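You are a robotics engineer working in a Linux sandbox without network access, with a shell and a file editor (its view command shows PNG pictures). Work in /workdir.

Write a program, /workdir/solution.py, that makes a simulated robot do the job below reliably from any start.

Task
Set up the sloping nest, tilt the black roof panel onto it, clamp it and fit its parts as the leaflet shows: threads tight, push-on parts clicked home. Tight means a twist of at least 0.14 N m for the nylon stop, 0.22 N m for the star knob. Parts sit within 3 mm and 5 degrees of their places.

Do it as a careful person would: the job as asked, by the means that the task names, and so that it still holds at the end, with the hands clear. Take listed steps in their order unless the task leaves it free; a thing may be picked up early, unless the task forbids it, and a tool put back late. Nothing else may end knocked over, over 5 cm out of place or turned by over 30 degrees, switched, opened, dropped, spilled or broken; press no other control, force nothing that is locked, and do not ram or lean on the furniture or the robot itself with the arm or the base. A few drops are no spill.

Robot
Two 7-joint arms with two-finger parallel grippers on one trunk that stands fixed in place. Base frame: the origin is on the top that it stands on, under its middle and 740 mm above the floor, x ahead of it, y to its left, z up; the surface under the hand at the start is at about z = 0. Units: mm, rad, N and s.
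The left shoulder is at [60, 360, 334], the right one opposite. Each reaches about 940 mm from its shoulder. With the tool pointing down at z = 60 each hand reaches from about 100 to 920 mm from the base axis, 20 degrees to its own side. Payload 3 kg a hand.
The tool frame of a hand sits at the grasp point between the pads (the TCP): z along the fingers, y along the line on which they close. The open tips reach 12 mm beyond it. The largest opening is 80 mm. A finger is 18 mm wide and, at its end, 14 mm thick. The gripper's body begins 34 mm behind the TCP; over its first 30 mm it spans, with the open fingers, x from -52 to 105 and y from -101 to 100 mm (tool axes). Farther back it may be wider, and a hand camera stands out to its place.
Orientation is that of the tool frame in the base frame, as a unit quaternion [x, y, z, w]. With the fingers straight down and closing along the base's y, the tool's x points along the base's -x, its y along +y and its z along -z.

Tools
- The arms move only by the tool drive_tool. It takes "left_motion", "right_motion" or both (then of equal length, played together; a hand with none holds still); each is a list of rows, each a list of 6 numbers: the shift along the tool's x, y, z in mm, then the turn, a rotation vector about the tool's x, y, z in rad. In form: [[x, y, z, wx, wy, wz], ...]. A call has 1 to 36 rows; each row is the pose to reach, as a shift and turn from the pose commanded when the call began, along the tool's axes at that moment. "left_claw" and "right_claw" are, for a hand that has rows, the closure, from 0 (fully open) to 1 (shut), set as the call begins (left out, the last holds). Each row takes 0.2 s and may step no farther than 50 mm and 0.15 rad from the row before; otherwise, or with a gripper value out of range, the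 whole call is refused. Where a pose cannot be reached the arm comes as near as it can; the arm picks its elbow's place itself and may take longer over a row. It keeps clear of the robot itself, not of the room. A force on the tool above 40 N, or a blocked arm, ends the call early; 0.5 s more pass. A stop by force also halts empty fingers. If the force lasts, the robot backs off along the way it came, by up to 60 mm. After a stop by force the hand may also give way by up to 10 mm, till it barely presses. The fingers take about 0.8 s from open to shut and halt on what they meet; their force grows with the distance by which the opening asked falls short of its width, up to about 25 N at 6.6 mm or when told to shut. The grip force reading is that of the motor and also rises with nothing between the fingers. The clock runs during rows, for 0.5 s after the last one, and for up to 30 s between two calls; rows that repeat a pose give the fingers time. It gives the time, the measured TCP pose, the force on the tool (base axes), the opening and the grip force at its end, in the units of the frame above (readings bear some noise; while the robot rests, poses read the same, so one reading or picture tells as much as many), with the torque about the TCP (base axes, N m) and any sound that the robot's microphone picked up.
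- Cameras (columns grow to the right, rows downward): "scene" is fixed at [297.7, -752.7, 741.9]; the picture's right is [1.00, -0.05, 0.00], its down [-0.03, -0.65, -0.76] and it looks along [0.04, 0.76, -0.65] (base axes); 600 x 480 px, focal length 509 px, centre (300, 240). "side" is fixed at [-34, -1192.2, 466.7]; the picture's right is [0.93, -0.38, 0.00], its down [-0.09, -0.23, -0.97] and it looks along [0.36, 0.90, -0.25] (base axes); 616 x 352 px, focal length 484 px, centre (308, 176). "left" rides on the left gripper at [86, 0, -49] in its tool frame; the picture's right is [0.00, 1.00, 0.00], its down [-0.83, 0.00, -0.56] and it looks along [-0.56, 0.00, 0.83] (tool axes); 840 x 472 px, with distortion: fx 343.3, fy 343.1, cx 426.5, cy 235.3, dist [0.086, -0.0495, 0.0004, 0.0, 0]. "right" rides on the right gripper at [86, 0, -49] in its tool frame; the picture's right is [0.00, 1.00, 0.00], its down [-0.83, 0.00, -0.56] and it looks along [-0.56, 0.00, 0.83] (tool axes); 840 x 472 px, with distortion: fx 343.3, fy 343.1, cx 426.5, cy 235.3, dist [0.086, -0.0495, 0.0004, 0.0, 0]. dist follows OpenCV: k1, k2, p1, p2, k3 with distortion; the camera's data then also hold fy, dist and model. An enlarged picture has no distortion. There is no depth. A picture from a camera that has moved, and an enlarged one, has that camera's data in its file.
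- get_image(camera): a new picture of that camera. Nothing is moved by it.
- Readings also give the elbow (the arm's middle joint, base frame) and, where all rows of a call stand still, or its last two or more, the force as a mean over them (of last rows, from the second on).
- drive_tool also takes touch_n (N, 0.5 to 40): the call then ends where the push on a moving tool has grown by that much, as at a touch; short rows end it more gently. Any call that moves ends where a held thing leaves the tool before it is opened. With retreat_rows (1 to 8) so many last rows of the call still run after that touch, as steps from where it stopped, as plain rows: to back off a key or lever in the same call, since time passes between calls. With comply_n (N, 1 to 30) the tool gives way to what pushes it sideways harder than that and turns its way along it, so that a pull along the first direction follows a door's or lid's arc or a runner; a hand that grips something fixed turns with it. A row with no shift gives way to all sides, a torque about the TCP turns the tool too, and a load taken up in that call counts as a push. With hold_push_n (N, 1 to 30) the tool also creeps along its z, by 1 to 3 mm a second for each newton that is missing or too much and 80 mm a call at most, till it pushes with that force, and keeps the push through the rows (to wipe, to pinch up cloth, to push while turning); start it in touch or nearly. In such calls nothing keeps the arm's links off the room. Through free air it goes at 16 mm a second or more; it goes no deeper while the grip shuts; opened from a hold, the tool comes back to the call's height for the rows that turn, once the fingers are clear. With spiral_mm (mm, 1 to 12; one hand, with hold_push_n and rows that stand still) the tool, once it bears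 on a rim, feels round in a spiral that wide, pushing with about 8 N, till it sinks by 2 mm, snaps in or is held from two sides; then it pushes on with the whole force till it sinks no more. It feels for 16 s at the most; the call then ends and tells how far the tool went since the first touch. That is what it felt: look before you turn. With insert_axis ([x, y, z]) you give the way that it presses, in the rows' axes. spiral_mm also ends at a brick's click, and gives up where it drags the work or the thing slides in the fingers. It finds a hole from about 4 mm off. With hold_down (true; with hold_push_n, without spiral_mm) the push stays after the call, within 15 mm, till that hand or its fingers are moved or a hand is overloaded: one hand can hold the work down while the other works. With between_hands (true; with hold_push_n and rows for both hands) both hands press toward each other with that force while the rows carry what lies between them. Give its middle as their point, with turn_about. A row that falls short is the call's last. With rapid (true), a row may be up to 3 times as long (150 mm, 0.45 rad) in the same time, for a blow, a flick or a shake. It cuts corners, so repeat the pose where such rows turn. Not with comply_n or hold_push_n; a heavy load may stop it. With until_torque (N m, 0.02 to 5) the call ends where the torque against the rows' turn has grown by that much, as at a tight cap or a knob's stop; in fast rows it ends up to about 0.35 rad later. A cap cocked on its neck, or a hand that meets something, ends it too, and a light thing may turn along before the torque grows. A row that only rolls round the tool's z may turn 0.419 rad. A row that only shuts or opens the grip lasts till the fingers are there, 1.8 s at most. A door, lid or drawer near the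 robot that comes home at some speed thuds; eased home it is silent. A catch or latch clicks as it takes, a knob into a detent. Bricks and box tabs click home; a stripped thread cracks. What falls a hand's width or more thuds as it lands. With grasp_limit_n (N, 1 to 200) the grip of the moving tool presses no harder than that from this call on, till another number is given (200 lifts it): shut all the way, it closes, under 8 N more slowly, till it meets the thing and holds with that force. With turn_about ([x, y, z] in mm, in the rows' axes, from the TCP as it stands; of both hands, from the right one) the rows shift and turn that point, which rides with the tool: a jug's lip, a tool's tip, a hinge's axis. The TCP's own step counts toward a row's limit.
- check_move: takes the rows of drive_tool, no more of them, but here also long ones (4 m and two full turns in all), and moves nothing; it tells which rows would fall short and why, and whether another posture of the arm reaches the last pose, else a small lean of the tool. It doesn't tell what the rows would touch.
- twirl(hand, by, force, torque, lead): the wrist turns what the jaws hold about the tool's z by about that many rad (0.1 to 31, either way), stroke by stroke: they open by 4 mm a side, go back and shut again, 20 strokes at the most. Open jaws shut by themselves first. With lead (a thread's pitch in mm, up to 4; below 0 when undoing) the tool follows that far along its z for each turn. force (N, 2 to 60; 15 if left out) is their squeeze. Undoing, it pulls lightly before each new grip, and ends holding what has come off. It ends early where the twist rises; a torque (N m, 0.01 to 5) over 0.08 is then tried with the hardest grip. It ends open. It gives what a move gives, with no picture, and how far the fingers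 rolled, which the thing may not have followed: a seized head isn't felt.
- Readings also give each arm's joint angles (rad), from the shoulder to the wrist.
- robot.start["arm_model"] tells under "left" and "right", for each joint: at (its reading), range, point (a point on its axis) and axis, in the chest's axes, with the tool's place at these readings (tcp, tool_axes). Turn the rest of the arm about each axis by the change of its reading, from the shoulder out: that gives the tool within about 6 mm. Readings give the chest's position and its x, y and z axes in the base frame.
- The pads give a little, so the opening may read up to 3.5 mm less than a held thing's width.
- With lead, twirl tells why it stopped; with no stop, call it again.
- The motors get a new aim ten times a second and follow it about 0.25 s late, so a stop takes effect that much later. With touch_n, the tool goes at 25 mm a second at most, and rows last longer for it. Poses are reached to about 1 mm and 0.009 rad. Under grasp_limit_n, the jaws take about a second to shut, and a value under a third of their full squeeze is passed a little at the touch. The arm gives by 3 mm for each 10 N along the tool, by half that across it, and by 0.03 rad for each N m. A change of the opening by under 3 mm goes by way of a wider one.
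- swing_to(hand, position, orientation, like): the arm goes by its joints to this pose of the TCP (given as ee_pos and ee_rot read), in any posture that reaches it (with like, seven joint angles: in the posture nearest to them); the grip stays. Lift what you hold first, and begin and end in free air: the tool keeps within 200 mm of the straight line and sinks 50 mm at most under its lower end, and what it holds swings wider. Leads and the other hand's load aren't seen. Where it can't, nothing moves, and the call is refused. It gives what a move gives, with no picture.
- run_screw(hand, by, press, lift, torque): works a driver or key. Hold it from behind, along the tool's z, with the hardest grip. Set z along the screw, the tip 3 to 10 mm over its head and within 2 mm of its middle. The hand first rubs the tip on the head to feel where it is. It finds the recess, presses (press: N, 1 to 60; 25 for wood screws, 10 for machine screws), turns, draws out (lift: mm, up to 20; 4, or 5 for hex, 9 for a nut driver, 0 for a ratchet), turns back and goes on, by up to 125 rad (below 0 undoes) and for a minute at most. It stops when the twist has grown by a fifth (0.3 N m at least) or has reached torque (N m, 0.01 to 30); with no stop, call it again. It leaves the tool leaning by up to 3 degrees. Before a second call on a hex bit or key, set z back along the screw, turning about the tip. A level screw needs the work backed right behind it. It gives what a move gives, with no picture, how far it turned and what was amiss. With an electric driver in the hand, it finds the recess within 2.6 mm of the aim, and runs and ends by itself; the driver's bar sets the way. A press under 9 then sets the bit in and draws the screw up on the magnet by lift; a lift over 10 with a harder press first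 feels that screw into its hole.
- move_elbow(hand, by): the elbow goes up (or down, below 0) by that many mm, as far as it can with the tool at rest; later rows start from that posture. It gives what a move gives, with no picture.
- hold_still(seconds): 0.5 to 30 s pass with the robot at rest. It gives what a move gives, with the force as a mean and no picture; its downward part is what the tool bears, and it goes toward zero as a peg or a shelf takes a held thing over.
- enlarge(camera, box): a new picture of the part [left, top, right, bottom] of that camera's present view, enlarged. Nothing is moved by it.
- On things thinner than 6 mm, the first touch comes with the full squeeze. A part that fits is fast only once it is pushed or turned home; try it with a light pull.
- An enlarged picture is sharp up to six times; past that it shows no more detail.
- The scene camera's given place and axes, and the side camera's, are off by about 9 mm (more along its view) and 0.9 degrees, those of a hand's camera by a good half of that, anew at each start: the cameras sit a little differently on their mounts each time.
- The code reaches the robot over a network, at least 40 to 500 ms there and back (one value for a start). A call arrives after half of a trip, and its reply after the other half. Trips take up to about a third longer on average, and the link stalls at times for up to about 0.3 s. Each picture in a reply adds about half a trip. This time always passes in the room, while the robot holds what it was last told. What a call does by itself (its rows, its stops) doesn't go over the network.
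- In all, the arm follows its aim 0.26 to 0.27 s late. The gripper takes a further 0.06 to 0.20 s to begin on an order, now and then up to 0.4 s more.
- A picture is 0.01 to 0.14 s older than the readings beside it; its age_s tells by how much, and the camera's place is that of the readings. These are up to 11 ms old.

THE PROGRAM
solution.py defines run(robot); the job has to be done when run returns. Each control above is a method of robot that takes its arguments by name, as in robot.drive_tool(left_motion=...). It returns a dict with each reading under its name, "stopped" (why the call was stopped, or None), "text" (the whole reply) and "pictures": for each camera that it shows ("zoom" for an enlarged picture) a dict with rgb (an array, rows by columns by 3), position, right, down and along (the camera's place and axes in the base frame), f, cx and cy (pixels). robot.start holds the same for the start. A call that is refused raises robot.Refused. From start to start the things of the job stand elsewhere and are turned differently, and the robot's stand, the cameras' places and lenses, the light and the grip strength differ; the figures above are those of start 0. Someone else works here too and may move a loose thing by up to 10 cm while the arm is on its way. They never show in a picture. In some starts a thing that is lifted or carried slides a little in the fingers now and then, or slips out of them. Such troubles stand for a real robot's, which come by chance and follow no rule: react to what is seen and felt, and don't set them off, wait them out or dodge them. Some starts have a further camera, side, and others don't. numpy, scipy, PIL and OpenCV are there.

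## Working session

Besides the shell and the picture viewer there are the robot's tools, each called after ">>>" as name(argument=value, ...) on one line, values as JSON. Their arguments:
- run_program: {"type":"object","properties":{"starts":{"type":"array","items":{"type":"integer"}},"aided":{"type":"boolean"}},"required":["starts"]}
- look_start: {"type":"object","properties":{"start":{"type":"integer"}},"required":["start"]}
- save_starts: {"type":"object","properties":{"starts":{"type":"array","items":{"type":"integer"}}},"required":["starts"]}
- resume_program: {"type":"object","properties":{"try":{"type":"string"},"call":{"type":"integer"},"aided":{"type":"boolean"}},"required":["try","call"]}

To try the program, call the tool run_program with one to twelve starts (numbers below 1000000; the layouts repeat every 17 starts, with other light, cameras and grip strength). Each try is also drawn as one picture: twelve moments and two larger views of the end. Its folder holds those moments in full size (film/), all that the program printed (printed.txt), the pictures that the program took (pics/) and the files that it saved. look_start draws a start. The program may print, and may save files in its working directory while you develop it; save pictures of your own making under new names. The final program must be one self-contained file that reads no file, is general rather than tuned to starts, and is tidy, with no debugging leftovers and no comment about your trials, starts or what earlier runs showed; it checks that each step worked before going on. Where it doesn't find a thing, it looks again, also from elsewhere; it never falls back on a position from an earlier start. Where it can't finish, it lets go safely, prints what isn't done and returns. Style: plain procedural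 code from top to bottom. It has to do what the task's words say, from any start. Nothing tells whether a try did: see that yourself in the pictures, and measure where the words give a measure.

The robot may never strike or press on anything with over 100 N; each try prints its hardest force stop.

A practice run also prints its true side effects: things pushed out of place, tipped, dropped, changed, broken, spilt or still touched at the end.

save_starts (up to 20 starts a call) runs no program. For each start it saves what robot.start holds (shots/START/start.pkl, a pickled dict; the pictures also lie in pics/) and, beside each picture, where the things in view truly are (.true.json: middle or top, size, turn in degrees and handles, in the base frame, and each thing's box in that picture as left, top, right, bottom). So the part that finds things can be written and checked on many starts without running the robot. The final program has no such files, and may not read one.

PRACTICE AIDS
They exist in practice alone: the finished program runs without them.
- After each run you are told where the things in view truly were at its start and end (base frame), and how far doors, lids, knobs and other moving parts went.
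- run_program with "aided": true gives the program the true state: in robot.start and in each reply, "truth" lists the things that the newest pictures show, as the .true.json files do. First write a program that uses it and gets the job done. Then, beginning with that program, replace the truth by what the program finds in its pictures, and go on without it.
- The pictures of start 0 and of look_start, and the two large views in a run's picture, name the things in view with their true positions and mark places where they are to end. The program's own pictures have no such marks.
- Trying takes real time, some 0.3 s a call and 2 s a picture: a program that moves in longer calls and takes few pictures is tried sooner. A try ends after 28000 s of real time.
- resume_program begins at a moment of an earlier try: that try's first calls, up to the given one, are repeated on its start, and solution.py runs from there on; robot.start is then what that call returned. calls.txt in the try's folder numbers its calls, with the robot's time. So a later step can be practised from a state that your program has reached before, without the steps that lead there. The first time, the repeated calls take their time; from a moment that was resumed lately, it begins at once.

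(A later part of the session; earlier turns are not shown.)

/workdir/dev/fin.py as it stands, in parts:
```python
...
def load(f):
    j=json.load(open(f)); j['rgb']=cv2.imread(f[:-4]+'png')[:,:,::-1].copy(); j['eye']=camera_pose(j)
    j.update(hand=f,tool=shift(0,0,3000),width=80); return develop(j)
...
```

>>> run_program(starts=[440,441,442,443,444,445,446,449,450,452,454,456])

```text
start 440: the program ran to its end; ended at 1704 s after 659 calls; force stops 0; side effects: none; picture: runs/037_start440/film.png
truly, at the start (base frame, mm): black roof panel middle [395.0, 455.0, 46.0], turned 0.0 degrees; clamp bar middle [234.0, -130.0, 7.0], turned -72.0 degrees; rail slider middle [436.0, -272.0, 18.0], turned -55.0 degrees; clamp bar middle [201.0, -259.0, 7.0], turned -87.0 degrees; rail slider middle [373.0, -353.0, 18.0], turned -71.0 degrees; rest pad middle [191.0, 245.0, 11.0], turned -78.0 degrees; rest pad middle [252.0, 278.0, 11.0], turned -122.0 degrees; rest pad middle [266.0, 142.0, 11.0], turned -111.0 degrees; rest pad middle [236.0, 83.0, 11.0], turned -83.0 degrees; nylon stop middle [258.0, -1.0, 26.0], turned -79.0 degrees; nylon stop middle [179.0, 71.0, 26.0], turned -104.0 degrees; star knob middle [297.0, -154.0, 15.0], turned -88.0 degrees; rail buffer middle [408.0, -151.0, 17.0], turned -67.0 degrees; drain spout middle [344.0, -132.0, 17.0], turned -117.0 degrees; star knob middle [296.0, -227.0, 15.0], turned -110.0 degrees; rail buffer middle [481.0, -146.0, 17.0], turned -109.0 degrees
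truly, at the end (base frame, mm): black roof panel middle [410.0, 99.0, 145.0], turned -90.0 degrees; clamp bar middle [408.0, -75.0, 148.0], turned -90.0 degrees; rail slider middle [365.0, 210.0, 135.0], turned 90.0 degrees; clamp bar middle [408.0, 274.0, 148.0], turned 90.0 degrees; rail slider middle [366.0, -12.0, 135.0], turned -90.0 degrees; rest pad middle [369.0, 210.0, 97.0], turned -25.0 degrees; rest pad middle [369.0, -10.0, 97.0], turned -129.0 degrees; rest pad middle [473.0, -10.0, 157.0], turned -34.0 degrees; rest pad middle [473.0, 210.0, 157.0], turned -68.0 degrees; nylon stop middle [312.0, 30.0, 81.0], turned -110.0 degrees; nylon stop middle [312.0, 170.0, 81.0], turned 25.0 degrees; star knob middle [398.0, 276.0, 167.0], turned -107.0 degrees; rail buffer middle [340.0, 209.0, 119.0], turned -56.0 degrees; drain spout middle [342.0, 165.0, 120.0], turned -93.0 degrees; star knob middle [398.0, -76.0, 167.0], turned -171.0 degrees; rail buffer middle [340.0, -11.0, 119.0], turned 63.0 degrees
The module is built.

start 441: the program ran to its end; ended at 1611 s after 592 calls; force stops 0; side effects: none; picture: runs/037_start441/film.png
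truly, at the start (base frame, mm): black roof panel middle [395.0, 405.0, 46.0], turned 0.0 degrees; clamp bar middle [265.0, -193.0, 7.0], turned -127.0 degrees; rail slider middle [308.0, -300.0, 18.0], turned -80.0 degrees; clamp bar middle [241.0, -282.0, 7.0], turned -80.0 degrees; rail slider middle [365.0, -393.0, 18.0], turned -78.0 degrees; rest pad middle [291.0, 171.0, 11.0], turned -78.0 degrees; rest pad middle [235.0, 164.0, 11.0], turned -60.0 degrees; rest pad middle [299.0, 97.0, 11.0], turned -92.0 degrees; rest pad middle [226.0, 12.0, 11.0], turned -69.0 degrees; nylon stop middle [260.0, -64.0, 26.0], turned -61.0 degrees; nylon stop middle [190.0, -112.0, 26.0], turned -122.0 degrees; star knob middle [268.0, -121.0, 15.0], turned -125.0 degrees; rail buffer middle [378.0, -184.0, 17.0], turned -80.0 degrees; drain spout middle [376.0, -221.0, 17.0], turned -73.0 degrees; star knob middle [330.0, -217.0, 15.0], turned -95.0 degrees; rail buffer middle [392.0, -259.0, 17.0], turned -95.0 degrees
truly, at the end (base frame, mm): black roof panel middle [410.0, 50.0, 145.0], turned -90.0 degrees; clamp bar middle [408.0, 226.0, 148.0], turned 90.0 degrees; rail slider middle [365.0, -61.0, 135.0], turned -90.0 degrees; clamp bar middle [408.0, -126.0, 148.0], turned -90.0 degrees; rail slider middle [365.0, 159.0, 135.0], turned -90.0 degrees; rest pad middle [369.0, 160.0, 97.0], turned 3.0 degrees; rest pad middle [473.0, 160.0, 157.0], turned -12.0 degrees; rest pad middle [369.0, -60.0, 97.0], turned 175.0 degrees; rest pad middle [473.0, -60.0, 157.0], turned -40.0 degrees; nylon stop middle [312.0, -20.0, 81.0], turned -83.0 degrees; nylon stop middle [312.0, 120.0, 81.0], turned -134.0 degrees; star knob middle [398.0, -126.0, 167.0], turned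 -132.0 degrees; rail buffer middle [340.0, -60.0, 119.0], turned 80.0 degrees; drain spout middle [342.0, -16.0, 120.0], turned 62.0 degrees; star knob middle [398.0, 226.0, 167.0], turned -110.0 degrees; rail buffer middle [340.0, 160.0, 119.0], turned -10.0 degrees
The module is built.

start 442: the program ran to its end; ended at 1629 s after 625 calls; force stops 0; side effects: none; picture: runs/037_start442/film.png
truly, at the start (base frame, mm): black roof panel middle [395.0, 405.0, 46.0], turned 0.0 degrees; clamp bar middle [194.0, -102.0, 7.0], turned -106.0 degrees; rail slider middle [413.0, -352.0, 18.0], turned -126.0 degrees; clamp bar middle [252.0, -316.0, 7.0], turned -80.0 degrees; rail slider middle [306.0, -306.0, 18.0], turned -101.0 degrees; rest pad middle [161.0, 163.0, 11.0], turned -95.0 degrees; rest pad middle [295.0, 133.0, 11.0], turned -78.0 degrees; rest pad middle [216.0, 150.0, 11.0], turned -64.0 degrees; rest pad middle [211.0, 50.0, 11.0], turned -63.0 degrees; nylon stop middle [205.0, -38.0, 26.0], turned -115.0 degrees; nylon stop middle [272.0, -118.0, 26.0], turned -94.0 degrees; star knob middle [319.0, -200.0, 15.0], turned -109.0 degrees; rail buffer middle [508.0, -207.0, 17.0], turned -67.0 degrees; drain spout middle [444.0, -216.0, 17.0], turned -80.0 degrees; star knob middle [206.0, -175.0, 15.0], turned -117.0 degrees; rail buffer middle [312.0, -256.0, 17.0], turned -61.0 degrees
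truly, at the end (base frame, mm): black roof panel middle [410.0, 50.0, 145.0], turned -90.0 degrees; clamp bar middle [408.0, 225.0, 148.0], turned 90.0 degrees; rail slider middle [365.0, 161.0, 135.0], turned -90.0 degrees; clamp bar middle [408.0, -125.0, 148.0], turned -90.0 degrees; rail slider middle [366.0, -61.0, 135.0], turned 90.0 degrees; rest pad middle [473.0, -60.0, 157.0], turned -35.0 degrees; rest pad middle [369.0, -60.0, 97.0], turned 16.0 degrees; rest pad middle [473.0, 160.0, 157.0], turned -15.0 degrees; rest pad middle [369.0, 160.0, 97.0], turned -68.0 degrees; nylon stop middle [312.0, 120.0, 81.0], turned -115.0 degrees; nylon stop middle [312.0, -20.0, 81.0], turned -133.0 degrees; star knob middle [398.0, -126.0, 167.0], turned -109.0 degrees; rail buffer middle [340.0, 160.0, 119.0], turned -58.0 degrees; drain spout middle [342.0, -16.0, 120.0], turned 54.0 degrees; star knob middle [398.0, 226.0, 167.0], turned -55.0 degrees; rail buffer middle [340.0, -60.0, 119.0], turned -173.0 degrees
The module is built.

start 443: the program ran to its end; ended at 2165 s after 766 calls; force stops 0; side effects: none; picture: runs/037_start443/film.png
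truly, at the start (base frame, mm): black roof panel middle [345.0, 555.0, 46.0], turned 0.0 degrees; clamp bar middle [203.0, -20.0, 7.0], turned -121.0 degrees; rail slider middle [296.0, -157.0, 18.0], turned -80.0 degrees; clamp bar middle [138.0, -40.0, 7.0], turned -99.0 degrees; rail slider middle [351.0, -264.0, 18.0], turned -94.0 degrees; rest pad middle [211.0, 398.0, 11.0], turned -74.0 degrees; rest pad middle [220.0, 305.0, 11.0], turned -91.0 degrees; rest pad middle [220.0, 224.0, 11.0], turned -84.0 degrees; rest pad middle [154.0, 152.0, 11.0], turned -89.0 degrees; nylon stop middle [217.0, 86.0, 26.0], turned -113.0 degrees; nylon stop middle [118.0, 103.0, 26.0], turned -104.0 degrees; star knob middle [269.0, -56.0, 15.0], turned -74.0 degrees; rail buffer middle [318.0, -24.0, 17.0], turned -95.0 degrees; drain spout middle [456.0, -17.0, 17.0], turned -93.0 degrees; star knob middle [231.0, -134.0, 15.0], turned -80.0 degrees; rail buffer middle [320.0, -119.0, 17.0], turned -65.0 degrees
truly, at the end (base frame, mm): black roof panel middle [360.0, 201.0, 145.0], turned -90.0 degrees; clamp bar middle [358.0, 375.0, 148.0], turned 89.0 degrees; rail slider middle [315.0, 311.0, 135.0], turned -90.0 degrees; clamp bar middle [358.0, 26.0, 148.0], turned -90.0 degrees; rail slider middle [316.0, 91.0, 135.0], turned 90.0 degrees; rest pad middle [319.0, 90.0, 97.0], turned -127.0 degrees; rest pad middle [319.0, 310.0, 97.0], turned -149.0 degrees; rest pad middle [423.0, 90.0, 157.0], turned -67.0 degrees; rest pad middle [423.0, 310.0, 157.0], turned -32.0 degrees; nylon stop middle [262.0, 130.0, 81.0], turned -69.0 degrees; nylon stop middle [262.0, 270.0, 81.0], turned -124.0 degrees; star knob middle [348.0, 376.0, 167.0], turned -56.0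 degrees; rail buffer middle [290.0, 91.0, 119.0], turned 74.0 degrees; drain spout middle [292.0, 135.0, 120.0], turned 29.0 degrees; star knob middle [348.0, 24.0, 167.0], turned -110.0 degrees; rail buffer middle [290.0, 311.0, 119.0], turned 173.0 degrees
The module is built.

start 444: the program ran to its end; ended at 1709 s after 575 calls; force stops 0; side effects: none; picture: runs/037_start444/film.png
truly, at the start (base frame, mm): black roof panel middle [395.0, 405.0, 46.0], turned 0.0 degrees; clamp bar middle [187.0, -177.0, 7.0], turned -100.0 degrees; rail slider middle [376.0, -323.0, 18.0], turned -103.0 degrees; clamp bar middle [191.0, -254.0, 7.0], turned -82.0 degrees; rail slider middle [298.0, -379.0, 18.0], turned -101.0 degrees; rest pad middle [295.0, 88.0, 11.0], turned -78.0 degrees; rest pad middle [267.0, 242.0, 11.0], turned -66.0 degrees; rest pad middle [210.0, 144.0, 11.0], turned -81.0 degrees; rest pad middle [259.0, 37.0, 11.0], turned -71.0 degrees; nylon stop middle [254.0, -36.0, 26.0], turned -57.0 degrees; nylon stop middle [197.0, -43.0, 26.0], turned -80.0 degrees; star knob middle [220.0, -98.0, 15.0], turned -68.0 degrees; rail buffer middle [302.0, -144.0, 17.0], turned -92.0 degrees; drain spout middle [477.0, -174.0, 17.0], turned -64.0 degrees; star knob middle [301.0, -248.0, 15.0], turned -69.0 degrees; rail buffer middle [389.0, -278.0, 17.0], turned -125.0 degrees
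truly, at the end (base frame, mm): black roof panel middle [410.0, 51.0, 145.0], turned -90.0 degrees; clamp bar middle [408.0, 224.0, 148.0], turned 90.0 degrees; rail slider middle [366.0, 161.0, 135.0], turned 90.0 degrees; clamp bar middle [408.0, -125.0, 148.0], turned -90.0 degrees; rail slider middle [366.0, -59.0, 135.0], turned -90.0 degrees; rest pad middle [369.0, -60.0, 97.0], turned -144.0 degrees; rest pad middle [473.0, -60.0, 157.0], turned 4.0 degrees; rest pad middle [473.0, 160.0, 157.0], turned -51.0 degrees; rest pad middle [369.0, 160.0, 97.0], turned -70.0 degrees; nylon stop middle [312.0, 120.0, 81.0], turned -24.0 degrees; nylon stop middle [312.0, -20.0, 81.0], turned -74.0 degrees; star knob middle [398.0, 226.0, 167.0], turned -110.0 degrees; rail buffer middle [340.0, -59.0, 119.0], turned -4.0 degrees; drain spout middle [342.0, 117.0, 120.0], turned -55.0 degrees; star knob middle [398.0, -126.0, 167.0], turned -107.0 degrees; rail buffer middle [340.0, 161.0, 119.0], turned 111.0 degrees
The module is built.

start 445: the program ran to its end; ended at 1725 s after 633 calls; force stops 0; side effects: none; picture: runs/037_start445/film.png
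truly, at the start (base frame, mm): black roof panel middle [395.0, 505.0, 46.0], turned 0.0 degrees; clamp bar middle [295.0, -50.0, 7.0], turned -106.0 degrees; rail slider middle [412.0, -251.0, 18.0], turned -99.0 degrees; clamp bar middle [236.0, -78.0, 7.0], turned -84.0 degrees; rail slider middle [237.0, -172.0, 18.0], turned -77.0 degrees; rest pad middle [174.0, 294.0, 11.0], turned -124.0 degrees; rest pad middle [269.0, 257.0, 11.0], turned -123.0 degrees; rest pad middle [301.0, 198.0, 11.0], turned -60.0 degrees; rest pad middle [298.0, 137.0, 11.0], turned -89.0 degrees; nylon stop middle [184.0, 170.0, 26.0], turned -114.0 degrees; nylon stop middle [196.0, 35.0, 26.0], turned -124.0 degrees; star knob middle [309.0, -121.0, 15.0], turned -101.0 degrees; rail buffer middle [383.0, -90.0, 17.0], turned -63.0 degrees; drain spout middle [528.0, -85.0, 17.0], turned -126.0 degrees; star knob middle [298.0, -183.0, 15.0], turned -106.0 degrees; rail buffer middle [403.0, -180.0, 17.0], turned -57.0 degrees
truly, at the end (base frame, mm): black roof panel middle [410.0, 150.0, 145.0], turned -90.0 degrees; clamp bar middle [408.0, -24.0, 148.0], turned -90.0 degrees; rail slider middle [365.0, 260.0, 135.0], turned -90.0 degrees; clamp bar middle [408.0, 326.0, 148.0], turned 90.0 degrees; rail slider middle [366.0, 40.0, 135.0], turned -90.0 degrees; rest pad middle [369.0, 260.0, 97.0], turned -146.0 degrees; rest pad middle [473.0, 260.0, 157.0], turned -122.0 degrees; rest pad middle [369.0, 40.0, 97.0], turned -73.0 degrees; rest pad middle [473.0, 40.0, 157.0], turned -89.0 degrees; nylon stop middle [312.0, 220.0, 81.0], turned -120.0 degrees; nylon stop middle [312.0, 80.0, 81.0], turned -32.0 degrees; star knob middle [398.0, 326.0, 167.0], turned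 -109.0 degrees; rail buffer middle [340.0, 40.0, 119.0], turned 136.0 degrees; drain spout middle [342.0, 84.0, 120.0], turned 56.0 degrees; star knob middle [398.0, -26.0, 167.0], turned -108.0 degrees; rail buffer middle [340.0, 260.0, 119.0], turned -55.0 degrees
The module is built.

start 446: the program ran to its end; ended at 1770 s after 653 calls; force stops 0; side effects: none; picture: runs/037_start446/film.png
truly, at the start (base frame, mm): black roof panel middle [345.0, 455.0, 46.0], turned 0.0 degrees; clamp bar middle [172.0, -146.0, 7.0], turned -120.0 degrees; rail slider middle [370.0, -251.0, 18.0], turned -92.0 degrees; clamp bar middle [213.0, -265.0, 7.0], turned -71.0 degrees; rail slider middle [375.0, -310.0, 18.0], turned -75.0 degrees; rest pad middle [97.0, 185.0, 11.0], turned -75.0 degrees; rest pad middle [164.0, 184.0, 11.0], turned -63.0 degrees; rest pad middle [239.0, 164.0, 11.0], turned -71.0 degrees; rest pad middle [248.0, 77.0, 11.0], turned -122.0 degrees; nylon stop middle [176.0, -8.0, 26.0], turned -98.0 degrees; nylon stop middle [154.0, -70.0, 26.0], turned -52.0 degrees; star knob middle [225.0, -65.0, 15.0], turned -64.0 degrees; rail buffer middle [307.0, -122.0, 17.0], turned -66.0 degrees; drain spout middle [436.0, -205.0, 17.0], turned -126.0 degrees; star knob middle [275.0, -193.0, 15.0], turned -122.0 degrees; rail buffer middle [434.0, -147.0, 17.0], turned -75.0 degrees
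truly, at the end (base frame, mm): black roof panel middle [360.0, 101.0, 145.0], turned -90.0 degrees; clamp bar middle [358.0, 276.0, 148.0], turned 90.0 degrees; rail slider middle [316.0, 211.0, 135.0], turned 90.0 degrees; clamp bar middle [358.0, -75.0, 148.0], turned -90.0 degrees; rail slider middle [315.0, -9.0, 135.0], turned 90.0 degrees; rest pad middle [423.0, -10.0, 157.0], turned -43.0 degrees; rest pad middle [423.0, 210.0, 157.0], turned -90.0 degrees; nylon stop middle [262.0, 170.0, 81.0], turned -86.0 degrees; nylon stop middle [262.0, 30.0, 81.0], turned -171.0 degrees; star knob middle [348.0, 276.0, 167.0], turned 127.0 degrees; rail buffer middle [290.0, -9.0, 119.0], turned -77.0 degrees; drain spout middle [292.0, 167.0, 120.0], turned -27.0 degrees; star knob middle [348.0, -76.0, 167.0], turned -168.0 degrees; rail buffer middle [290.0, 211.0, 119.0], turned -66.0 degrees; drain spout middle [292.0, 35.0, 120.0], turned 95.0 degrees; vent motor middle [395.0, 101.0, 179.0], turned -90.0 degrees
The module is built.

start 449: the program ran to its end; ended at 1492 s after 517 calls; force stops 0; side effects: none; picture: runs/037_start449/film.png
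truly, at the start (base frame, mm): black roof panel middle [345.0, 555.0, 46.0], turned 0.0 degrees; clamp bar middle [223.0, -51.0, 7.0], turned -94.0 degrees; rail slider middle [332.0, -187.0, 18.0], turned -96.0 degrees; clamp bar middle [110.0, -98.0, 7.0], turned -94.0 degrees; rail slider middle [450.0, -292.0, 18.0], turned -70.0 degrees; rest pad middle [202.0, 413.0, 11.0], turned -83.0 degrees; rest pad middle [174.0, 298.0, 11.0], turned -122.0 degrees; rest pad middle [238.0, 339.0, 11.0], turned -113.0 degrees; rest pad middle [238.0, 182.0, 11.0], turned -57.0 degrees; nylon stop middle [158.0, 96.0, 26.0], turned -61.0 degrees; nylon stop middle [183.0, 29.0, 26.0], turned -57.0 degrees; star knob middle [275.0, -36.0, 15.0], turned -90.0 degrees; rail buffer middle [360.0, -73.0, 17.0], turned -81.0 degrees; drain spout middle [308.0, -87.0, 17.0], turned -57.0 degrees; star knob middle [189.0, -147.0, 15.0], turned -119.0 degrees; rail buffer middle [435.0, -68.0, 17.0], turned -85.0 degrees
truly, at the end (base frame, mm): black roof panel middle [466.0, 623.0, 39.0], turned -90.0 degrees; clamp bar middle [223.0, -51.0, 7.0], turned -94.0 degrees; rail slider middle [332.0, -187.0, 18.0], turned -96.0 degrees; clamp bar middle [110.0, -98.0, 7.0], turned -94.0 degrees; rail slider middle [450.0, -292.0, 18.0], turned -70.0 degrees; rest pad middle [319.0, 310.0, 97.0], turned -11.0 degrees; rest pad middle [319.0, 90.0, 97.0], turned 63.0 degrees; rest pad middle [423.0, 90.0, 157.0], turned 150.0 degrees; rest pad middle [423.0, 310.0, 157.0], turned -58.0 degrees; nylon stop middle [262.0, 270.0, 81.0], turned -16.0 degrees; nylon stop middle [262.0, 130.0, 81.0], turned 50.0 degrees; star knob middle [275.0, -36.0, 15.0], turned -90.0 degrees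; rail buffer middle [360.0, -73.0, 17.0], turned -81.0 degrees; drain spout middle [308.0, -87.0, 17.0], turned -57.0 degrees; star knob middle [189.0, -147.0, 15.0], turned -119.0 degrees; rail buffer middle [435.0, -68.0, 17.0], turned -85.0 degrees
Not finished: the roof panel could not be laid on the nest. Not fitted: roof panel, clamp bar, clamp bar, star knob, star knob, rail buffer, rail buffer, rail slider, rail slider, drain spout, drain spout, motor, control box.

start 450: the program ran to its end; ended at 1539 s after 578 calls; force stops 0; side effects: none; picture: runs/037_start450/film.png
truly, at the start (base frame, mm): black roof panel middle [395.0, 505.0, 46.0], turned 0.0 degrees; clamp bar middle [270.0, -103.0, 7.0], turned -115.0 degrees; rail slider middle [351.0, -227.0, 18.0], turned -99.0 degrees; clamp bar middle [220.0, -236.0, 7.0], turned -107.0 degrees; rail slider middle [437.0, -320.0, 18.0], turned -108.0 degrees; rest pad middle [156.0, 244.0, 11.0], turned -124.0 degrees; rest pad middle [289.0, 346.0, 11.0], turned -72.0 degrees; rest pad middle [303.0, 115.0, 11.0], turned -80.0 degrees; rest pad middle [192.0, 182.0, 11.0], turned -85.0 degrees; nylon stop middle [199.0, 129.0, 26.0], turned -82.0 degrees; nylon stop middle [282.0, -30.0, 26.0], turned -78.0 degrees; star knob middle [204.0, -31.0, 15.0], turned -81.0 degrees; rail buffer middle [396.0, -112.0, 17.0], turned -127.0 degrees; drain spout middle [455.0, -103.0, 17.0], turned -108.0 degrees; star knob middle [281.0, -208.0, 15.0], turned -101.0 degrees; rail buffer middle [497.0, -106.0, 17.0], turned -110.0 degrees
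truly, at the end (base frame, mm): black roof panel middle [410.0, 151.0, 145.0], turned -90.0 degrees; clamp bar middle [408.0, 326.0, 148.0], turned 90.0 degrees; rail slider middle [366.0, 41.0, 135.0], turned 90.0 degrees; clamp bar middle [408.0, -25.0, 148.0], turned -90.0 degrees; rail slider middle [365.0, 261.0, 135.0], turned -90.0 degrees; rest pad middle [473.0, 40.0, 157.0], turned -100.0 degrees; rest pad middle [369.0, 260.0, 97.0], turned -25.0 degrees; rest pad middle [369.0, 40.0, 97.0], turned -83.0 degrees; rest pad middle [473.0, 260.0, 157.0], turned -99.0 degrees; nylon stop middle [312.0, 220.0, 81.0], turned -15.0 degrees; nylon stop middle [312.0, 80.0, 81.0], turned 48.0 degrees; star knob middle [398.0, 326.0, 167.0], turned -108.0 degrees; rail buffer middle [340.0, 261.0, 119.0], turned -126.0 degrees; drain spout middle [342.0, 85.0, 120.0], turned 24.0 degrees; star knob middle [398.0, -26.0, 167.0], turned -108.0 degrees; rail buffer middle [340.0, 41.0, 119.0], turned 74.0 degrees
The module is built.

start 452: the program ran to its end; ended at 1679 s after 639 calls; force stops 0; side effects: none; picture: runs/037_start452/film.png
truly, at the start (base frame, mm): black roof panel middle [345.0, 455.0, 46.0], turned 0.0 degrees; clamp bar middle [197.0, -188.0, 7.0], turned -89.0 degrees; rail slider middle [393.0, -289.0, 18.0], turned -59.0 degrees; clamp bar middle [192.0, -279.0, 7.0], turned -86.0 degrees; rail slider middle [310.0, -359.0, 18.0], turned -83.0 degrees; rest pad middle [138.0, 176.0, 11.0], turned -70.0 degrees; rest pad middle [197.0, 262.0, 11.0], turned -105.0 degrees; rest pad middle [218.0, 155.0, 11.0], turned -114.0 degrees; rest pad middle [192.0, 76.0, 11.0], turned -60.0 degrees; nylon stop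 middle [164.0, -20.0, 26.0], turned -63.0 degrees; nylon stop middle [100.0, 39.0, 26.0], turned -98.0 degrees; star knob middle [284.0, -162.0, 15.0], turned -62.0 degrees; rail buffer middle [345.0, -127.0, 17.0], turned -90.0 degrees; drain spout middle [422.0, -175.0, 17.0], turned -73.0 degrees; star knob middle [189.0, -111.0, 15.0], turned -77.0 degrees; rail buffer middle [358.0, -183.0, 17.0], turned -60.0 degrees
truly, at the end (base frame, mm): black roof panel middle [360.0, 101.0, 145.0], turned -90.0 degrees; clamp bar middle [358.0, 275.0, 148.0], turned 90.0 degrees; rail slider middle [315.0, 212.0, 135.0], turned -90.0 degrees; clamp bar middle [358.0, -76.0, 148.0], turned -90.0 degrees; rail slider middle [316.0, -10.0, 135.0], turned -90.0 degrees; rest pad middle [319.0, 210.0, 97.0], turned -36.0 degrees; rest pad middle [423.0, -10.0, 157.0], turned -73.0 degrees; rest pad middle [319.0, -10.0, 97.0], turned 161.0 degrees; rest pad middle [423.0, 210.0, 157.0], turned 4.0 degrees; nylon stop middle [262.0, 170.0, 81.0], turned -66.0 degrees; nylon stop middle [262.0, 30.0, 81.0], turned -21.0 degrees; star knob middle [348.0, -76.0, 167.0], turned -78.0 degrees; rail buffer middle [290.0, -9.0, 119.0], turned 127.0 degrees; drain spout middle [292.0, 167.0, 120.0], turned -89.0 degrees; star knob middle [348.0, 276.0, 167.0], turned -109.0 degrees; rail buffer middle [290.0, 211.0, 119.0], turned -117.0 degrees
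The module is built.

start 454: the program ran to its end; ended at 1875 s after 642 calls; force stops 0; side effects: none; picture: runs/037_start454/film.png
truly, at the start (base frame, mm): black roof panel middle [395.0, 455.0, 46.0], turned 0.0 degrees; clamp bar middle [177.0, -83.0, 7.0], turned -54.0 degrees; rail slider middle [434.0, -264.0, 18.0], turned -71.0 degrees; clamp bar middle [212.0, -210.0, 7.0], turned -91.0 degrees; rail slider middle [412.0, -384.0, 18.0], turned -62.0 degrees; rest pad middle [216.0, 299.0, 11.0], turned -122.0 degrees; rest pad middle [295.0, 214.0, 11.0], turned -108.0 degrees; rest pad middle [295.0, 7.0, 11.0], turned -95.0 degrees; rest pad middle [249.0, 136.0, 11.0], turned -79.0 degrees; nylon stop middle [301.0, 101.0, 26.0], turned -121.0 degrees; nylon stop middle [256.0, -105.0, 26.0], turned -129.0 degrees; star knob middle [339.0, -179.0, 15.0], turned -119.0 degrees; rail buffer middle [299.0, -64.0, 17.0], turned -94.0 degrees; drain spout middle [438.0, -130.0, 17.0], turned -88.0 degrees; star knob middle [265.0, -218.0, 15.0], turned -93.0 degrees; rail buffer middle [306.0, -106.0, 17.0], turned -94.0 degrees
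truly, at the end (base frame, mm): black roof panel middle [410.0, 101.0, 145.0], turned -90.0 degrees; clamp bar middle [408.0, 275.0, 148.0], turned 90.0 degrees; rail slider middle [366.0, 212.0, 135.0], turned 90.0 degrees; clamp bar middle [408.0, -74.0, 148.0], turned -90.0 degrees; rail slider middle [365.0, -8.0, 135.0], turned 90.0 degrees; rest pad middle [369.0, 210.0, 97.0], turned -35.0 degrees; rest pad middle [369.0, -10.0, 97.0], turned -135.0 degrees; rest pad middle [473.0, 210.0, 157.0], turned -13.0 degrees; nylon stop middle [312.0, 30.0, 81.0], turned -162.0 degrees; nylon stop middle [312.0, 170.0, 81.0], turned -106.0 degrees; star knob middle [398.0, 276.0, 167.0], turned -108.0 degrees; rail buffer middle [340.0, -8.0, 119.0], turned -144.0 degrees; drain spout middle [342.0, 36.0, 120.0], turned 52.0 degrees; star knob middle [398.0, -76.0, 167.0], turned -110.0 degrees; rail buffer middle [340.0, 212.0, 119.0], turned -25.0 degrees; drain spout middle [342.0, 168.0, 120.0], turned 60.0 degrees
The module is built.

start 456: the program ran to its end; ended at 1775 s after 693 calls; force stops 0; side effects: none; picture: runs/037_start456/film.png
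truly, at the start (base frame, mm): black roof panel middle [345.0, 555.0, 46.0], turned 0.0 degrees; clamp bar middle [193.0, -63.0, 7.0], turned -71.0 degrees; rail slider middle [295.0, -167.0, 18.0], turned -63.0 degrees; clamp bar middle [76.0, -54.0, 7.0], turned -83.0 degrees; rail slider middle [348.0, -274.0, 18.0], turned -108.0 degrees; rest pad middle [140.0, 253.0, 11.0], turned -107.0 degrees; rest pad middle [220.0, 411.0, 11.0], turned -113.0 degrees; rest pad middle [211.0, 306.0, 11.0], turned -121.0 degrees; rest pad middle [222.0, 237.0, 11.0], turned -82.0 degrees; nylon stop middle [144.0, 179.0, 26.0], turned -80.0 degrees; nylon stop middle [189.0, 121.0, 26.0], turned -92.0 degrees; star knob middle [177.0, 29.0, 15.0], turned -88.0 degrees; rail buffer middle [318.0, -22.0, 17.0], turned -122.0 degrees; drain spout middle [263.0, -32.0, 17.0], turned -116.0 degrees; star knob middle [251.0, -91.0, 15.0], turned -124.0 degrees; rail buffer middle [343.0, -87.0, 17.0], turned -108.0 degrees
truly, at the end (base frame, mm): black roof panel middle [360.0, 201.0, 145.0], turned -90.0 degrees; clamp bar middle [358.0, 376.0, 148.0], turned 90.0 degrees; rail slider middle [315.0, 311.0, 135.0], turned -90.0 degrees; clamp bar middle [358.0, 26.0, 148.0], turned -90.0 degrees; rail slider middle [315.0, 91.0, 135.0], turned 90.0 degrees; rest pad middle [423.0, 90.0, 157.0], turned -76.0 degrees; rest pad middle [319.0, 90.0, 97.0], turned 162.0 degrees; rest pad middle [319.0, 310.0, 97.0], turned -87.0 degrees; rest pad middle [423.0, 310.0, 157.0], turned -78.0 degrees; nylon stop middle [262.0, 270.0, 81.0], turned -76.0 degrees; nylon stop middle [262.0, 130.0, 81.0], turned -57.0 degrees; star knob middle [348.0, 376.0, 167.0], turned 120.0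 degrees; rail buffer middle [290.0, 91.0, 119.0], turned 64.0 degrees; drain spout middle [292.0, 135.0, 120.0], turned 55.0 degrees; star knob middle [348.0, 24.0, 167.0], turned -174.0 degrees; rail buffer middle [290.0, 311.0, 119.0], turned -124.0 degrees
The module is built.
```

```bash
cd /workdir; ls runs/037_start449; ls runs/037_start449/pics | grep png | tail -40 | tr '\n' ' '; wc runs/037_start449/calls.txt; tail -n 5 runs/037_start449/calls.txt | cut -c1-400
```

```text
calls.txt
film
film.png
pics
printed.txt
solution.py
278_zoom.png 285_zoom.png 288_zoom.png 296_zoom.png 302_zoom.png 315_zoom.png 320_zoom.png 331_zoom.png 334_zoom.png 337_zoom.png 341_zoom.png 350_zoom.png 358_zoom.png 363_zoom.png 370_zoom.png 426_zoom.png 432_zoom.png 442_zoom.png 459_zoom.png 466_zoom.png 481_zoom.png 484_zoom.png 492_zoom.png 495_zoom.png 504_zoom.png 507_zoom.png 510_zoom.png 514_zoom.png 517_zoom.png 527_zoom.png 531_zoom.png 534_zoom.png 537_zoom.png 540_zoom.png 548_zoom.png 551_zoom.png 554_zoom.png 557_zoom.png 561_zoom.png 568_zoom.png   516  2064 11181 runs/037_start449/calls.txt
512 1479.5 s drive_tool
513 1479.7 s enlarge
514 1487.7 s swing_to
515 1490.2 s swing_to
516 1491.9 s swing_to
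```

View /workdir/runs/037_start449/film.png

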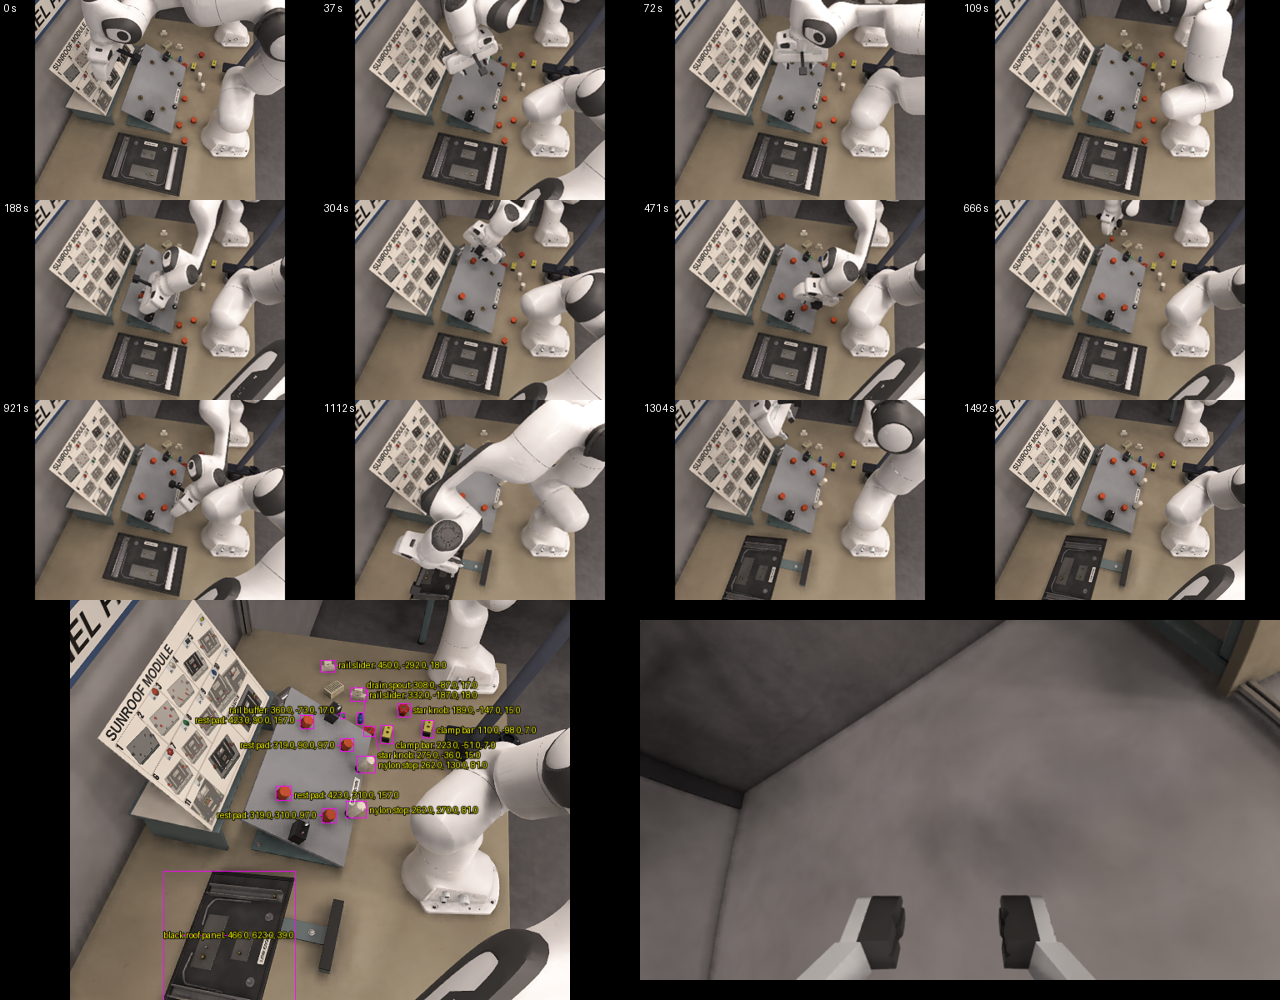

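```bash
cd /workdir && awk '$2>985' runs/037_start449/calls.txt | awk '{printf "%s:%s:%s  ", $1,$2,substr($4,1,5)} END{print ""}'; cat mkr.sh; cat src/debug.py; ls src; cat dev/off.py | head -50
```

```text
402:1017.8:twirl  403:1055.5:twirl  404:1056.4:drive  405:1057.4:drive  406:1058.3:drive  407:1070.8:twirl  408:1072.9:drive  409:1074.3:drive  410:1074.5:enlar  411:1076.4:swing  412:1079.7:swing  413:1082.7:swing  414:1083.9:drive  415:1086.9:swing  416:1089.8:swing  417:1090.0:enlar  418:1093.7:drive  419:1094.7:drive  420:1098.0:drive  421:1100.0:drive  422:1101.8:drive  423:1104.7:drive  424:1111.9:drive  425:1112.9:drive  426:1113.8:drive  427:1115.3:drive  428:1117.3:drive  429:1121.4:swing  430:1122.5:drive  431:1122.8:enlar  432:1129.3:drive  433:1132.5:swing  434:1132.7:enlar  435:1136.6:drive  436:1137.6:drive  437:1139.8:drive  438:1140.8:drive  439:1142.7:drive  440:1145.8:swing  441:1147.0:drive  442:1147.2:enlar  443:1153.7:drive  444:1156.8:swing  445:1157.0:enlar  446:1161.0:drive  447:1161.9:drive  448:1164.0:drive  449:1164.9:drive  450:1166.8:drive  451:1170.0:swing  452:1171.1:drive  453:1171.3:enlar  454:1192.8:swing  455:1193.7:drive  456:1194.0:enlar  457:1215.7:swing  458:1216.6:drive  459:1216.8:enlar  460:1238.7:swing  461:1239.7:drive  462:1239.9:enlar  463:1261.0:drive  464:1264.7:swing  465:1264.9:enlar  466:1268.9:drive  467:1269.8:drive  468:1270.8:drive  469:1271.7:drive  470:1273.9:drive  471:1274.8:drive  472:1276.8:drive  473:1280.0:swing  474:1281.1:drive  475:1281.3:enlar  476:1303.1:swing  477:1304.0:drive  478:1304.3:enlar  479:1323.6:swing  480:1324.5:drive  481:1324.8:enlar  482:1344.5:swing  483:1345.5:drive  484:1345.8:enlar  485:1365.7:drive  486:1368.7:swing  487:1368.9:enlar  488:1372.9:drive  489:1375.0:drive  490:1376.0:drive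  491:1377.9:drive  492:1381.0:swing  493:1382.1:drive  494:1382.4:enlar  495:1402.0:swing  496:1402.9:drive  497:1403.2:enlar  498:1422.3:swing  499:1423.3:drive  500:1423.5:enlar  501:1442.7:swing  502:1443.7:drive  503:1443.9:enlar  504:1463.0:drive  505:1466.0:swing  506:1466.2:enlar  507:1470.2:drive  508:1472.3:drive  509:1473.3:drive  510:1475.2:drive  511:1478.3:swing  512:1479.5:drive  513:1479.7:enlar  514:1487.7:swing  515:1490.2:swing  516:1491.9:swing  
#!/bin/bash
# usage: mkr.sh test_file run picture_number   (dev build that resumes with the job's state at that picture)
cd /workdir && ./mk.sh $1 && python - "$2" "$3" <<'PY'
import sys,pickle,base64,zlib
d=pickle.load(open('runs/%s/p%03d.pkl'%(sys.argv[1],int(sys.argv[2])),'rb'))
j={k:v for k,v in d['job'].items()}
st=pickle.load(open('shots/0/start.pkl','rb'))
open('solution.py','a').write('''
def restore(robot):
    import base64,zlib
    job.update(pickle.loads(zlib.decompress(base64.b64decode(%r)))); job['robot']=robot; job.setdefault('bumps',[]); job['heard']=job['heard'] if isinstance(job['heard'],dict) else dict(pop=0,snap=sum('snaps' in KINDS[p['kind']] for p in job['fitted'])); _n[1]=%d
    command('hold_still',seconds=0.5)
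'''%(base64.b64encode(zlib.compress(pickle.dumps(j))),d['call']))
print('resume at call',d['call'],d['stack'])
PY

# ---- development logging
import pickle, sys, time
np.set_printoptions(precision=2, suppress=True, linewidth=200)
_log = open('log.txt', 'w'); _n = [0, 0]
def log(*a): print(*a, file=_log, flush=True)
def _stack():
    f = sys._getframe(2); names = []
    while f and f.f_code.co_name != 'run':
        if not f.f_code.co_name.startswith(('<', '_')): names.append(f.f_code.co_name)
        f = f.f_back
    return '/'.join(names[:4][::-1])
_command, _photograph, _can_reach = command, photograph, can_reach
def can_reach(hand, goal):
    _n[1] += 1; t = ask('check_move', **rows_through(hand, line_to(hand, goal, 15)))['text']
    if 'fall short' in t: log(_n[1], _stack(), 'CANNOT', [l for l in t.split('\n') if 'short' in l], _show(goal), joints(hand))
    return 'fall short' not in t
def command(name, **a):
    hand = a.get('hand') or ('left' if 'left_motion' in a else 'right')
    _n[1] += 1
    try: r = _command(name, **a)
    except Exception as e:
        log(_n[1], _stack(), name, 'REFUSED', e, np.array(a.get('position', 0)), np.array(a.get('like', 0))); _n[1] -= 1; raise
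    ex = [l[:110] for l in r['text'].split('\n') if not l.startswith(('time_s', 'left_', 'right_', 'chest', 'left j', 'right j', 'stops so', 'head pan'))]
    T = tool(hand)
    log(_n[1], r['time_s'], _stack(), hand[0], {k: (round(v, 2) if isinstance(v, float) else v) for k, v in a.items() if not isinstance(v, (list, str))} or '', T[:3, 3], 'F', (T[:3, :3].T @ r[hand + '_contact_force']).round(1), 'M', T[:3, :3].T @ r[hand + '_wrist_torque'], 'w', r[hand + '_width'], r[hand + '_grip_force'], ex or '')
    return r
def photograph(hand, *a):
    p = _photograph(hand, *a); _n[0] += 1; _n[1] += 1
    d = {k: v for k, v in p.items() if k not in ('tone', 'fingers', 'rgb')}
    d['png'] = cv2.imencode('.png', p['rgb'])[1]; d['stack'] = _stack(); d['call'] = _n[1]
    d['job'] = {k: v for k, v in job.items() if k not in ('robot', 'readings')}
    d['job']['readings'] = {k: v for k, v in job['readings'].items() if k != 'pictures'}
    pickle.dump(d, open('p%03d.pkl' % _n[0], 'wb')); log(_n[1], 'PIC', _n[0], _stack())
    return p
_ask = ask
def ask(name, **a):
    r = _ask(name, **a)
    if name in ('enlarge', 'check_move') and 'heard' in r['text']: log('   HEARD in', name, r['text'][-100:])
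    return r
def _show(v):
    if isinstance(v, np.ndarray) and v.shape == (4, 4):
        return '<%s %s>' % (v[:3, 3].round(1), Rotation.from_matrix(v[:3, :3]).as_euler('xyz', degrees=True).round(1))
    if isinstance(v, dict): return '{%s %s}' % (v.get('kind', ''), _show(v['pose'])) if 'pose' in v else '{%s %s cost %.1f grasp %s q%s}' % (_show(v['part']), v['hand'], 0, _show(v['grasp']), v['posture']) if 'part' in v else '{..}'
    if isinstance(v, (list, tuple)): return '(' + ', '.join(_show(x) for x in v[:6]) + ')'
    return str(round(v, 2) if isinstance(v, float) else v)
def _trace(name):
    f = globals()[name]
    def _g(*a, **k):
        t = time.process_time(); r = f(*a, **k); log('  =', name, _show(r), '%.1fs' % (time.process_time() - t)); return r
    globals()[name] = _g
import warnings; warnings.filterwarnings('ignore', message='Gimbal')
for _name in TRACE: _trace(_name)
_in_hand, _pick, _fasten, _height_seen = in_hand, pick, fasten, height_seen
def in_hand(hand, kind, grasp):
    seen = _in_hand(hand, kind, grasp); log('   in hand', _show(grasp @ inv(seen))); return seen
def _pick2(plan):
    r = _pick(plan)
    if not r: print('pick failed', plan['part']['kind'])
    return r
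def _fasten2(hand, kind, grasp, place):
    r = _fasten(hand, kind, grasp, place)
    if not r: print('not fastened', kind)
    return r
def height_seen(part, pictures):
    r = _height_seen(part, pictures); log('   seen', part['kind'], r, '>', job['heard']); return r
pick, fasten = _pick2, _fasten2
1_head.py
2_shapes.py
3_motion.py
4_vision.py
5_parts.py
6_grasps.py
7_handling.py
8_panel.py
9_run.py
debug.py
t_all.py
t_stress.py
t_survey.py
t_x.py
"""offline helpers: exec the src files, load saved pictures"""
import glob,pickle,os,sys,re,json
import numpy as np, cv2
np.set_printoptions(precision=2,suppress=True,linewidth=200)
import warnings; warnings.filterwarnings('ignore', message='Gimbal')
for _f in sorted(glob.glob('/workdir/src/[0-9]_*.py')):
    exec(compile(open(_f).read(),_f,'exec'))
def rundir(s):
    return s if os.path.isdir(s) else sorted(glob.glob('/workdir/runs/*'+s))[-1]
def pic(run,n,state=False):
    d=pickle.load(open('%s/p%03d.pkl'%(rundir(run),n),'rb'))
    d['rgb']=cv2.imdecode(d.pop('png'),1); d['n']=n
    if state: job.clear(); job.update(d['job']); job.setdefault('bumps',[]); job.setdefault('laid',False)
    if state and job['nest'] is not None: job.setdefault('bearers',shift(*job['nest'][:2,3]+(-35,355),35)@turn('z',90))
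    return develop(d)
def npics(run): return len(glob.glob(rundir(run)+'/p???.pkl'))
def show(v):
    return '<%s %s>' % (v[:3, 3].round(1), Rotation.from_matrix(v[:3, :3]).as_euler('xyz', degrees=True).round(1))
def draw(p,items=(),text='',up=1):
    im=p['rgb'][:,:,::-1].copy()
    if up!=1: im=cv2.resize(im,None,fx=up,fy=up,interpolation=cv2.INTER_CUBIC)
    for it in items:
        form,pose=it[:2]
        i,px,_=visible_edges(p,form,pose)
        for u,v in (px+0.5)*up-0.5: im[int(round(v)),int(round(u))]=(255,0,255) if len(it)<4 else it[3]
        if len(it)>2 and len(px): cv2.putText(im,it[2],tuple(int(x*up) for x in px.max(0)),0,0.4,(0,255,255),1)
    cv2.putText(im,str(p.get('n',''))+' '+text,(5,15),0,0.5,(0,255,255),1)
    return im
def montage(ims,cols,scale,out='/workdir/v/a.png'):
    ims=[cv2.resize(im,None,fx=scale,fy=scale,interpolation=cv2.INTER_AREA if scale<1 else cv2.INTER_CUBIC) if scale!=1 else im for im in ims]
    h=max(i.shape[0] for i in ims); w=max(i.shape[1] for i in ims)
    ims=[np.pad(i,((0,h-i.shape[0]),(0,w-i.shape[1]),(0,0))) for i in ims]
    while len(ims)%cols: ims.append(ims[0]*0)
    cv2.imwrite(out,np.vstack([np.hstack(ims[i:i+cols]) for i in range(0,len(ims),cols)]))
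def parse(t):
    v=[float(x) for x in re.findall(r'-?\d+\.?\d*',re.search(r'<.*?>',t).group(0))]
    return frame(Rotation.from_euler('xyz',v[3:6],degrees=True).as_matrix(),v[:3])
def truth(start):
    out={}
    for f in glob.glob('/workdir/shots/%d/pics/*.true.json'%(start%17)):
        for t in json.load(open(f))['things']: out[(t['name'],tuple(t['centre']))]=t
    return list(out.values())
if __name__=='__main__':
    run,cols,scale=sys.argv[1],int(sys.argv[2]),float(sys.argv[3])
    montage([draw(p,text=p['stack'][-50:]) for p in (pic(run,int(n)) for n in sys.argv[4:])],cols,scale)
```

```bash
cd /workdir && python - <<'E'
import cv2,json,numpy as np
ids=[481,484,492,495,504,507,510,514,517,527,531,534,537,540,548,551,554,557,561,568]
ims=[]
for i in ids:
    im=cv2.imread(f'runs/037_start449/pics/{i}_zoom.png'); j=json.load(open(f'runs/037_start449/pics/{i}_zoom.json'))
    print(i,j['position'],np.round(j['along'],2),im.shape)
    im=cv2.resize(im,(420,236)); cv2.putText(im,str(i),(5,20),0,0.7,(0,255,255),2); ims.append(im)
cv2.imwrite('v/p449.png',np.vstack([np.hstack(ims[k:k+4]) for k in range(0,20,4)]))
E
```

```text
481 [345.2, 554.9, 435.6] [-0.  0. -1.] (475, 840, 3)
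484 [583.9, 727.5, 152.3] [-0.29 -0.56 -0.77] (475, 840, 3)
492 [344.8, 555.4, 435.0] [-0. -0. -1.] (475, 840, 3)
495 [584.8, 727.2, 149.8] [-0.31 -0.56 -0.77] (475, 840, 3)
504 [344.6, 556.1, 435.0] [ 0. -0. -1.] (475, 840, 3)
507 [365.2, 200.5, 536.2] [ 0.  0. -1.] (475, 840, 3)
510 [259.7, 399.9, 435.3] [ 0.  0. -1.] (475, 840, 3)
514 [380.3, 649.9, 435.0] [ 0.  0. -1.] (475, 840, 3)
517 [585.3, 726.8, 150.0] [-0.31 -0.56 -0.77] (475, 840, 3)
527 [344.2, 555.1, 435.0] [ 0. -0. -1.] (475, 840, 3)
531 [365.5, 200.8, 535.9] [ 0. -0. -1.] (475, 840, 3)
534 [259.8, 399.9, 435.4] [-0.  0. -1.] (475, 840, 3)
537 [379.5, 650.1, 434.9] [ 0.  0. -1.] (475, 840, 3)
540 [584.8, 727.6, 149.6] [-0.3  -0.56 -0.77] (475, 840, 3)
548 [345.4, 555.4, 435.4] [-0.  0. -1.] (475, 840, 3)
551 [365.8, 199.9, 536.8] [ 0.  0. -1.] (475, 840, 3)
554 [259.4, 400.8, 435.2] [ 0.  0. -1.] (475, 840, 3)
557 [379.3, 650.3, 435.5] [ 0.  0. -1.] (475, 840, 3)
561 [585.3, 727.2, 150.0] [-0.31 -0.56 -0.77] (475, 840, 3)
568 [345.3, 555.6, 435.2] [-0.  0. -1.] (475, 840, 3)
```

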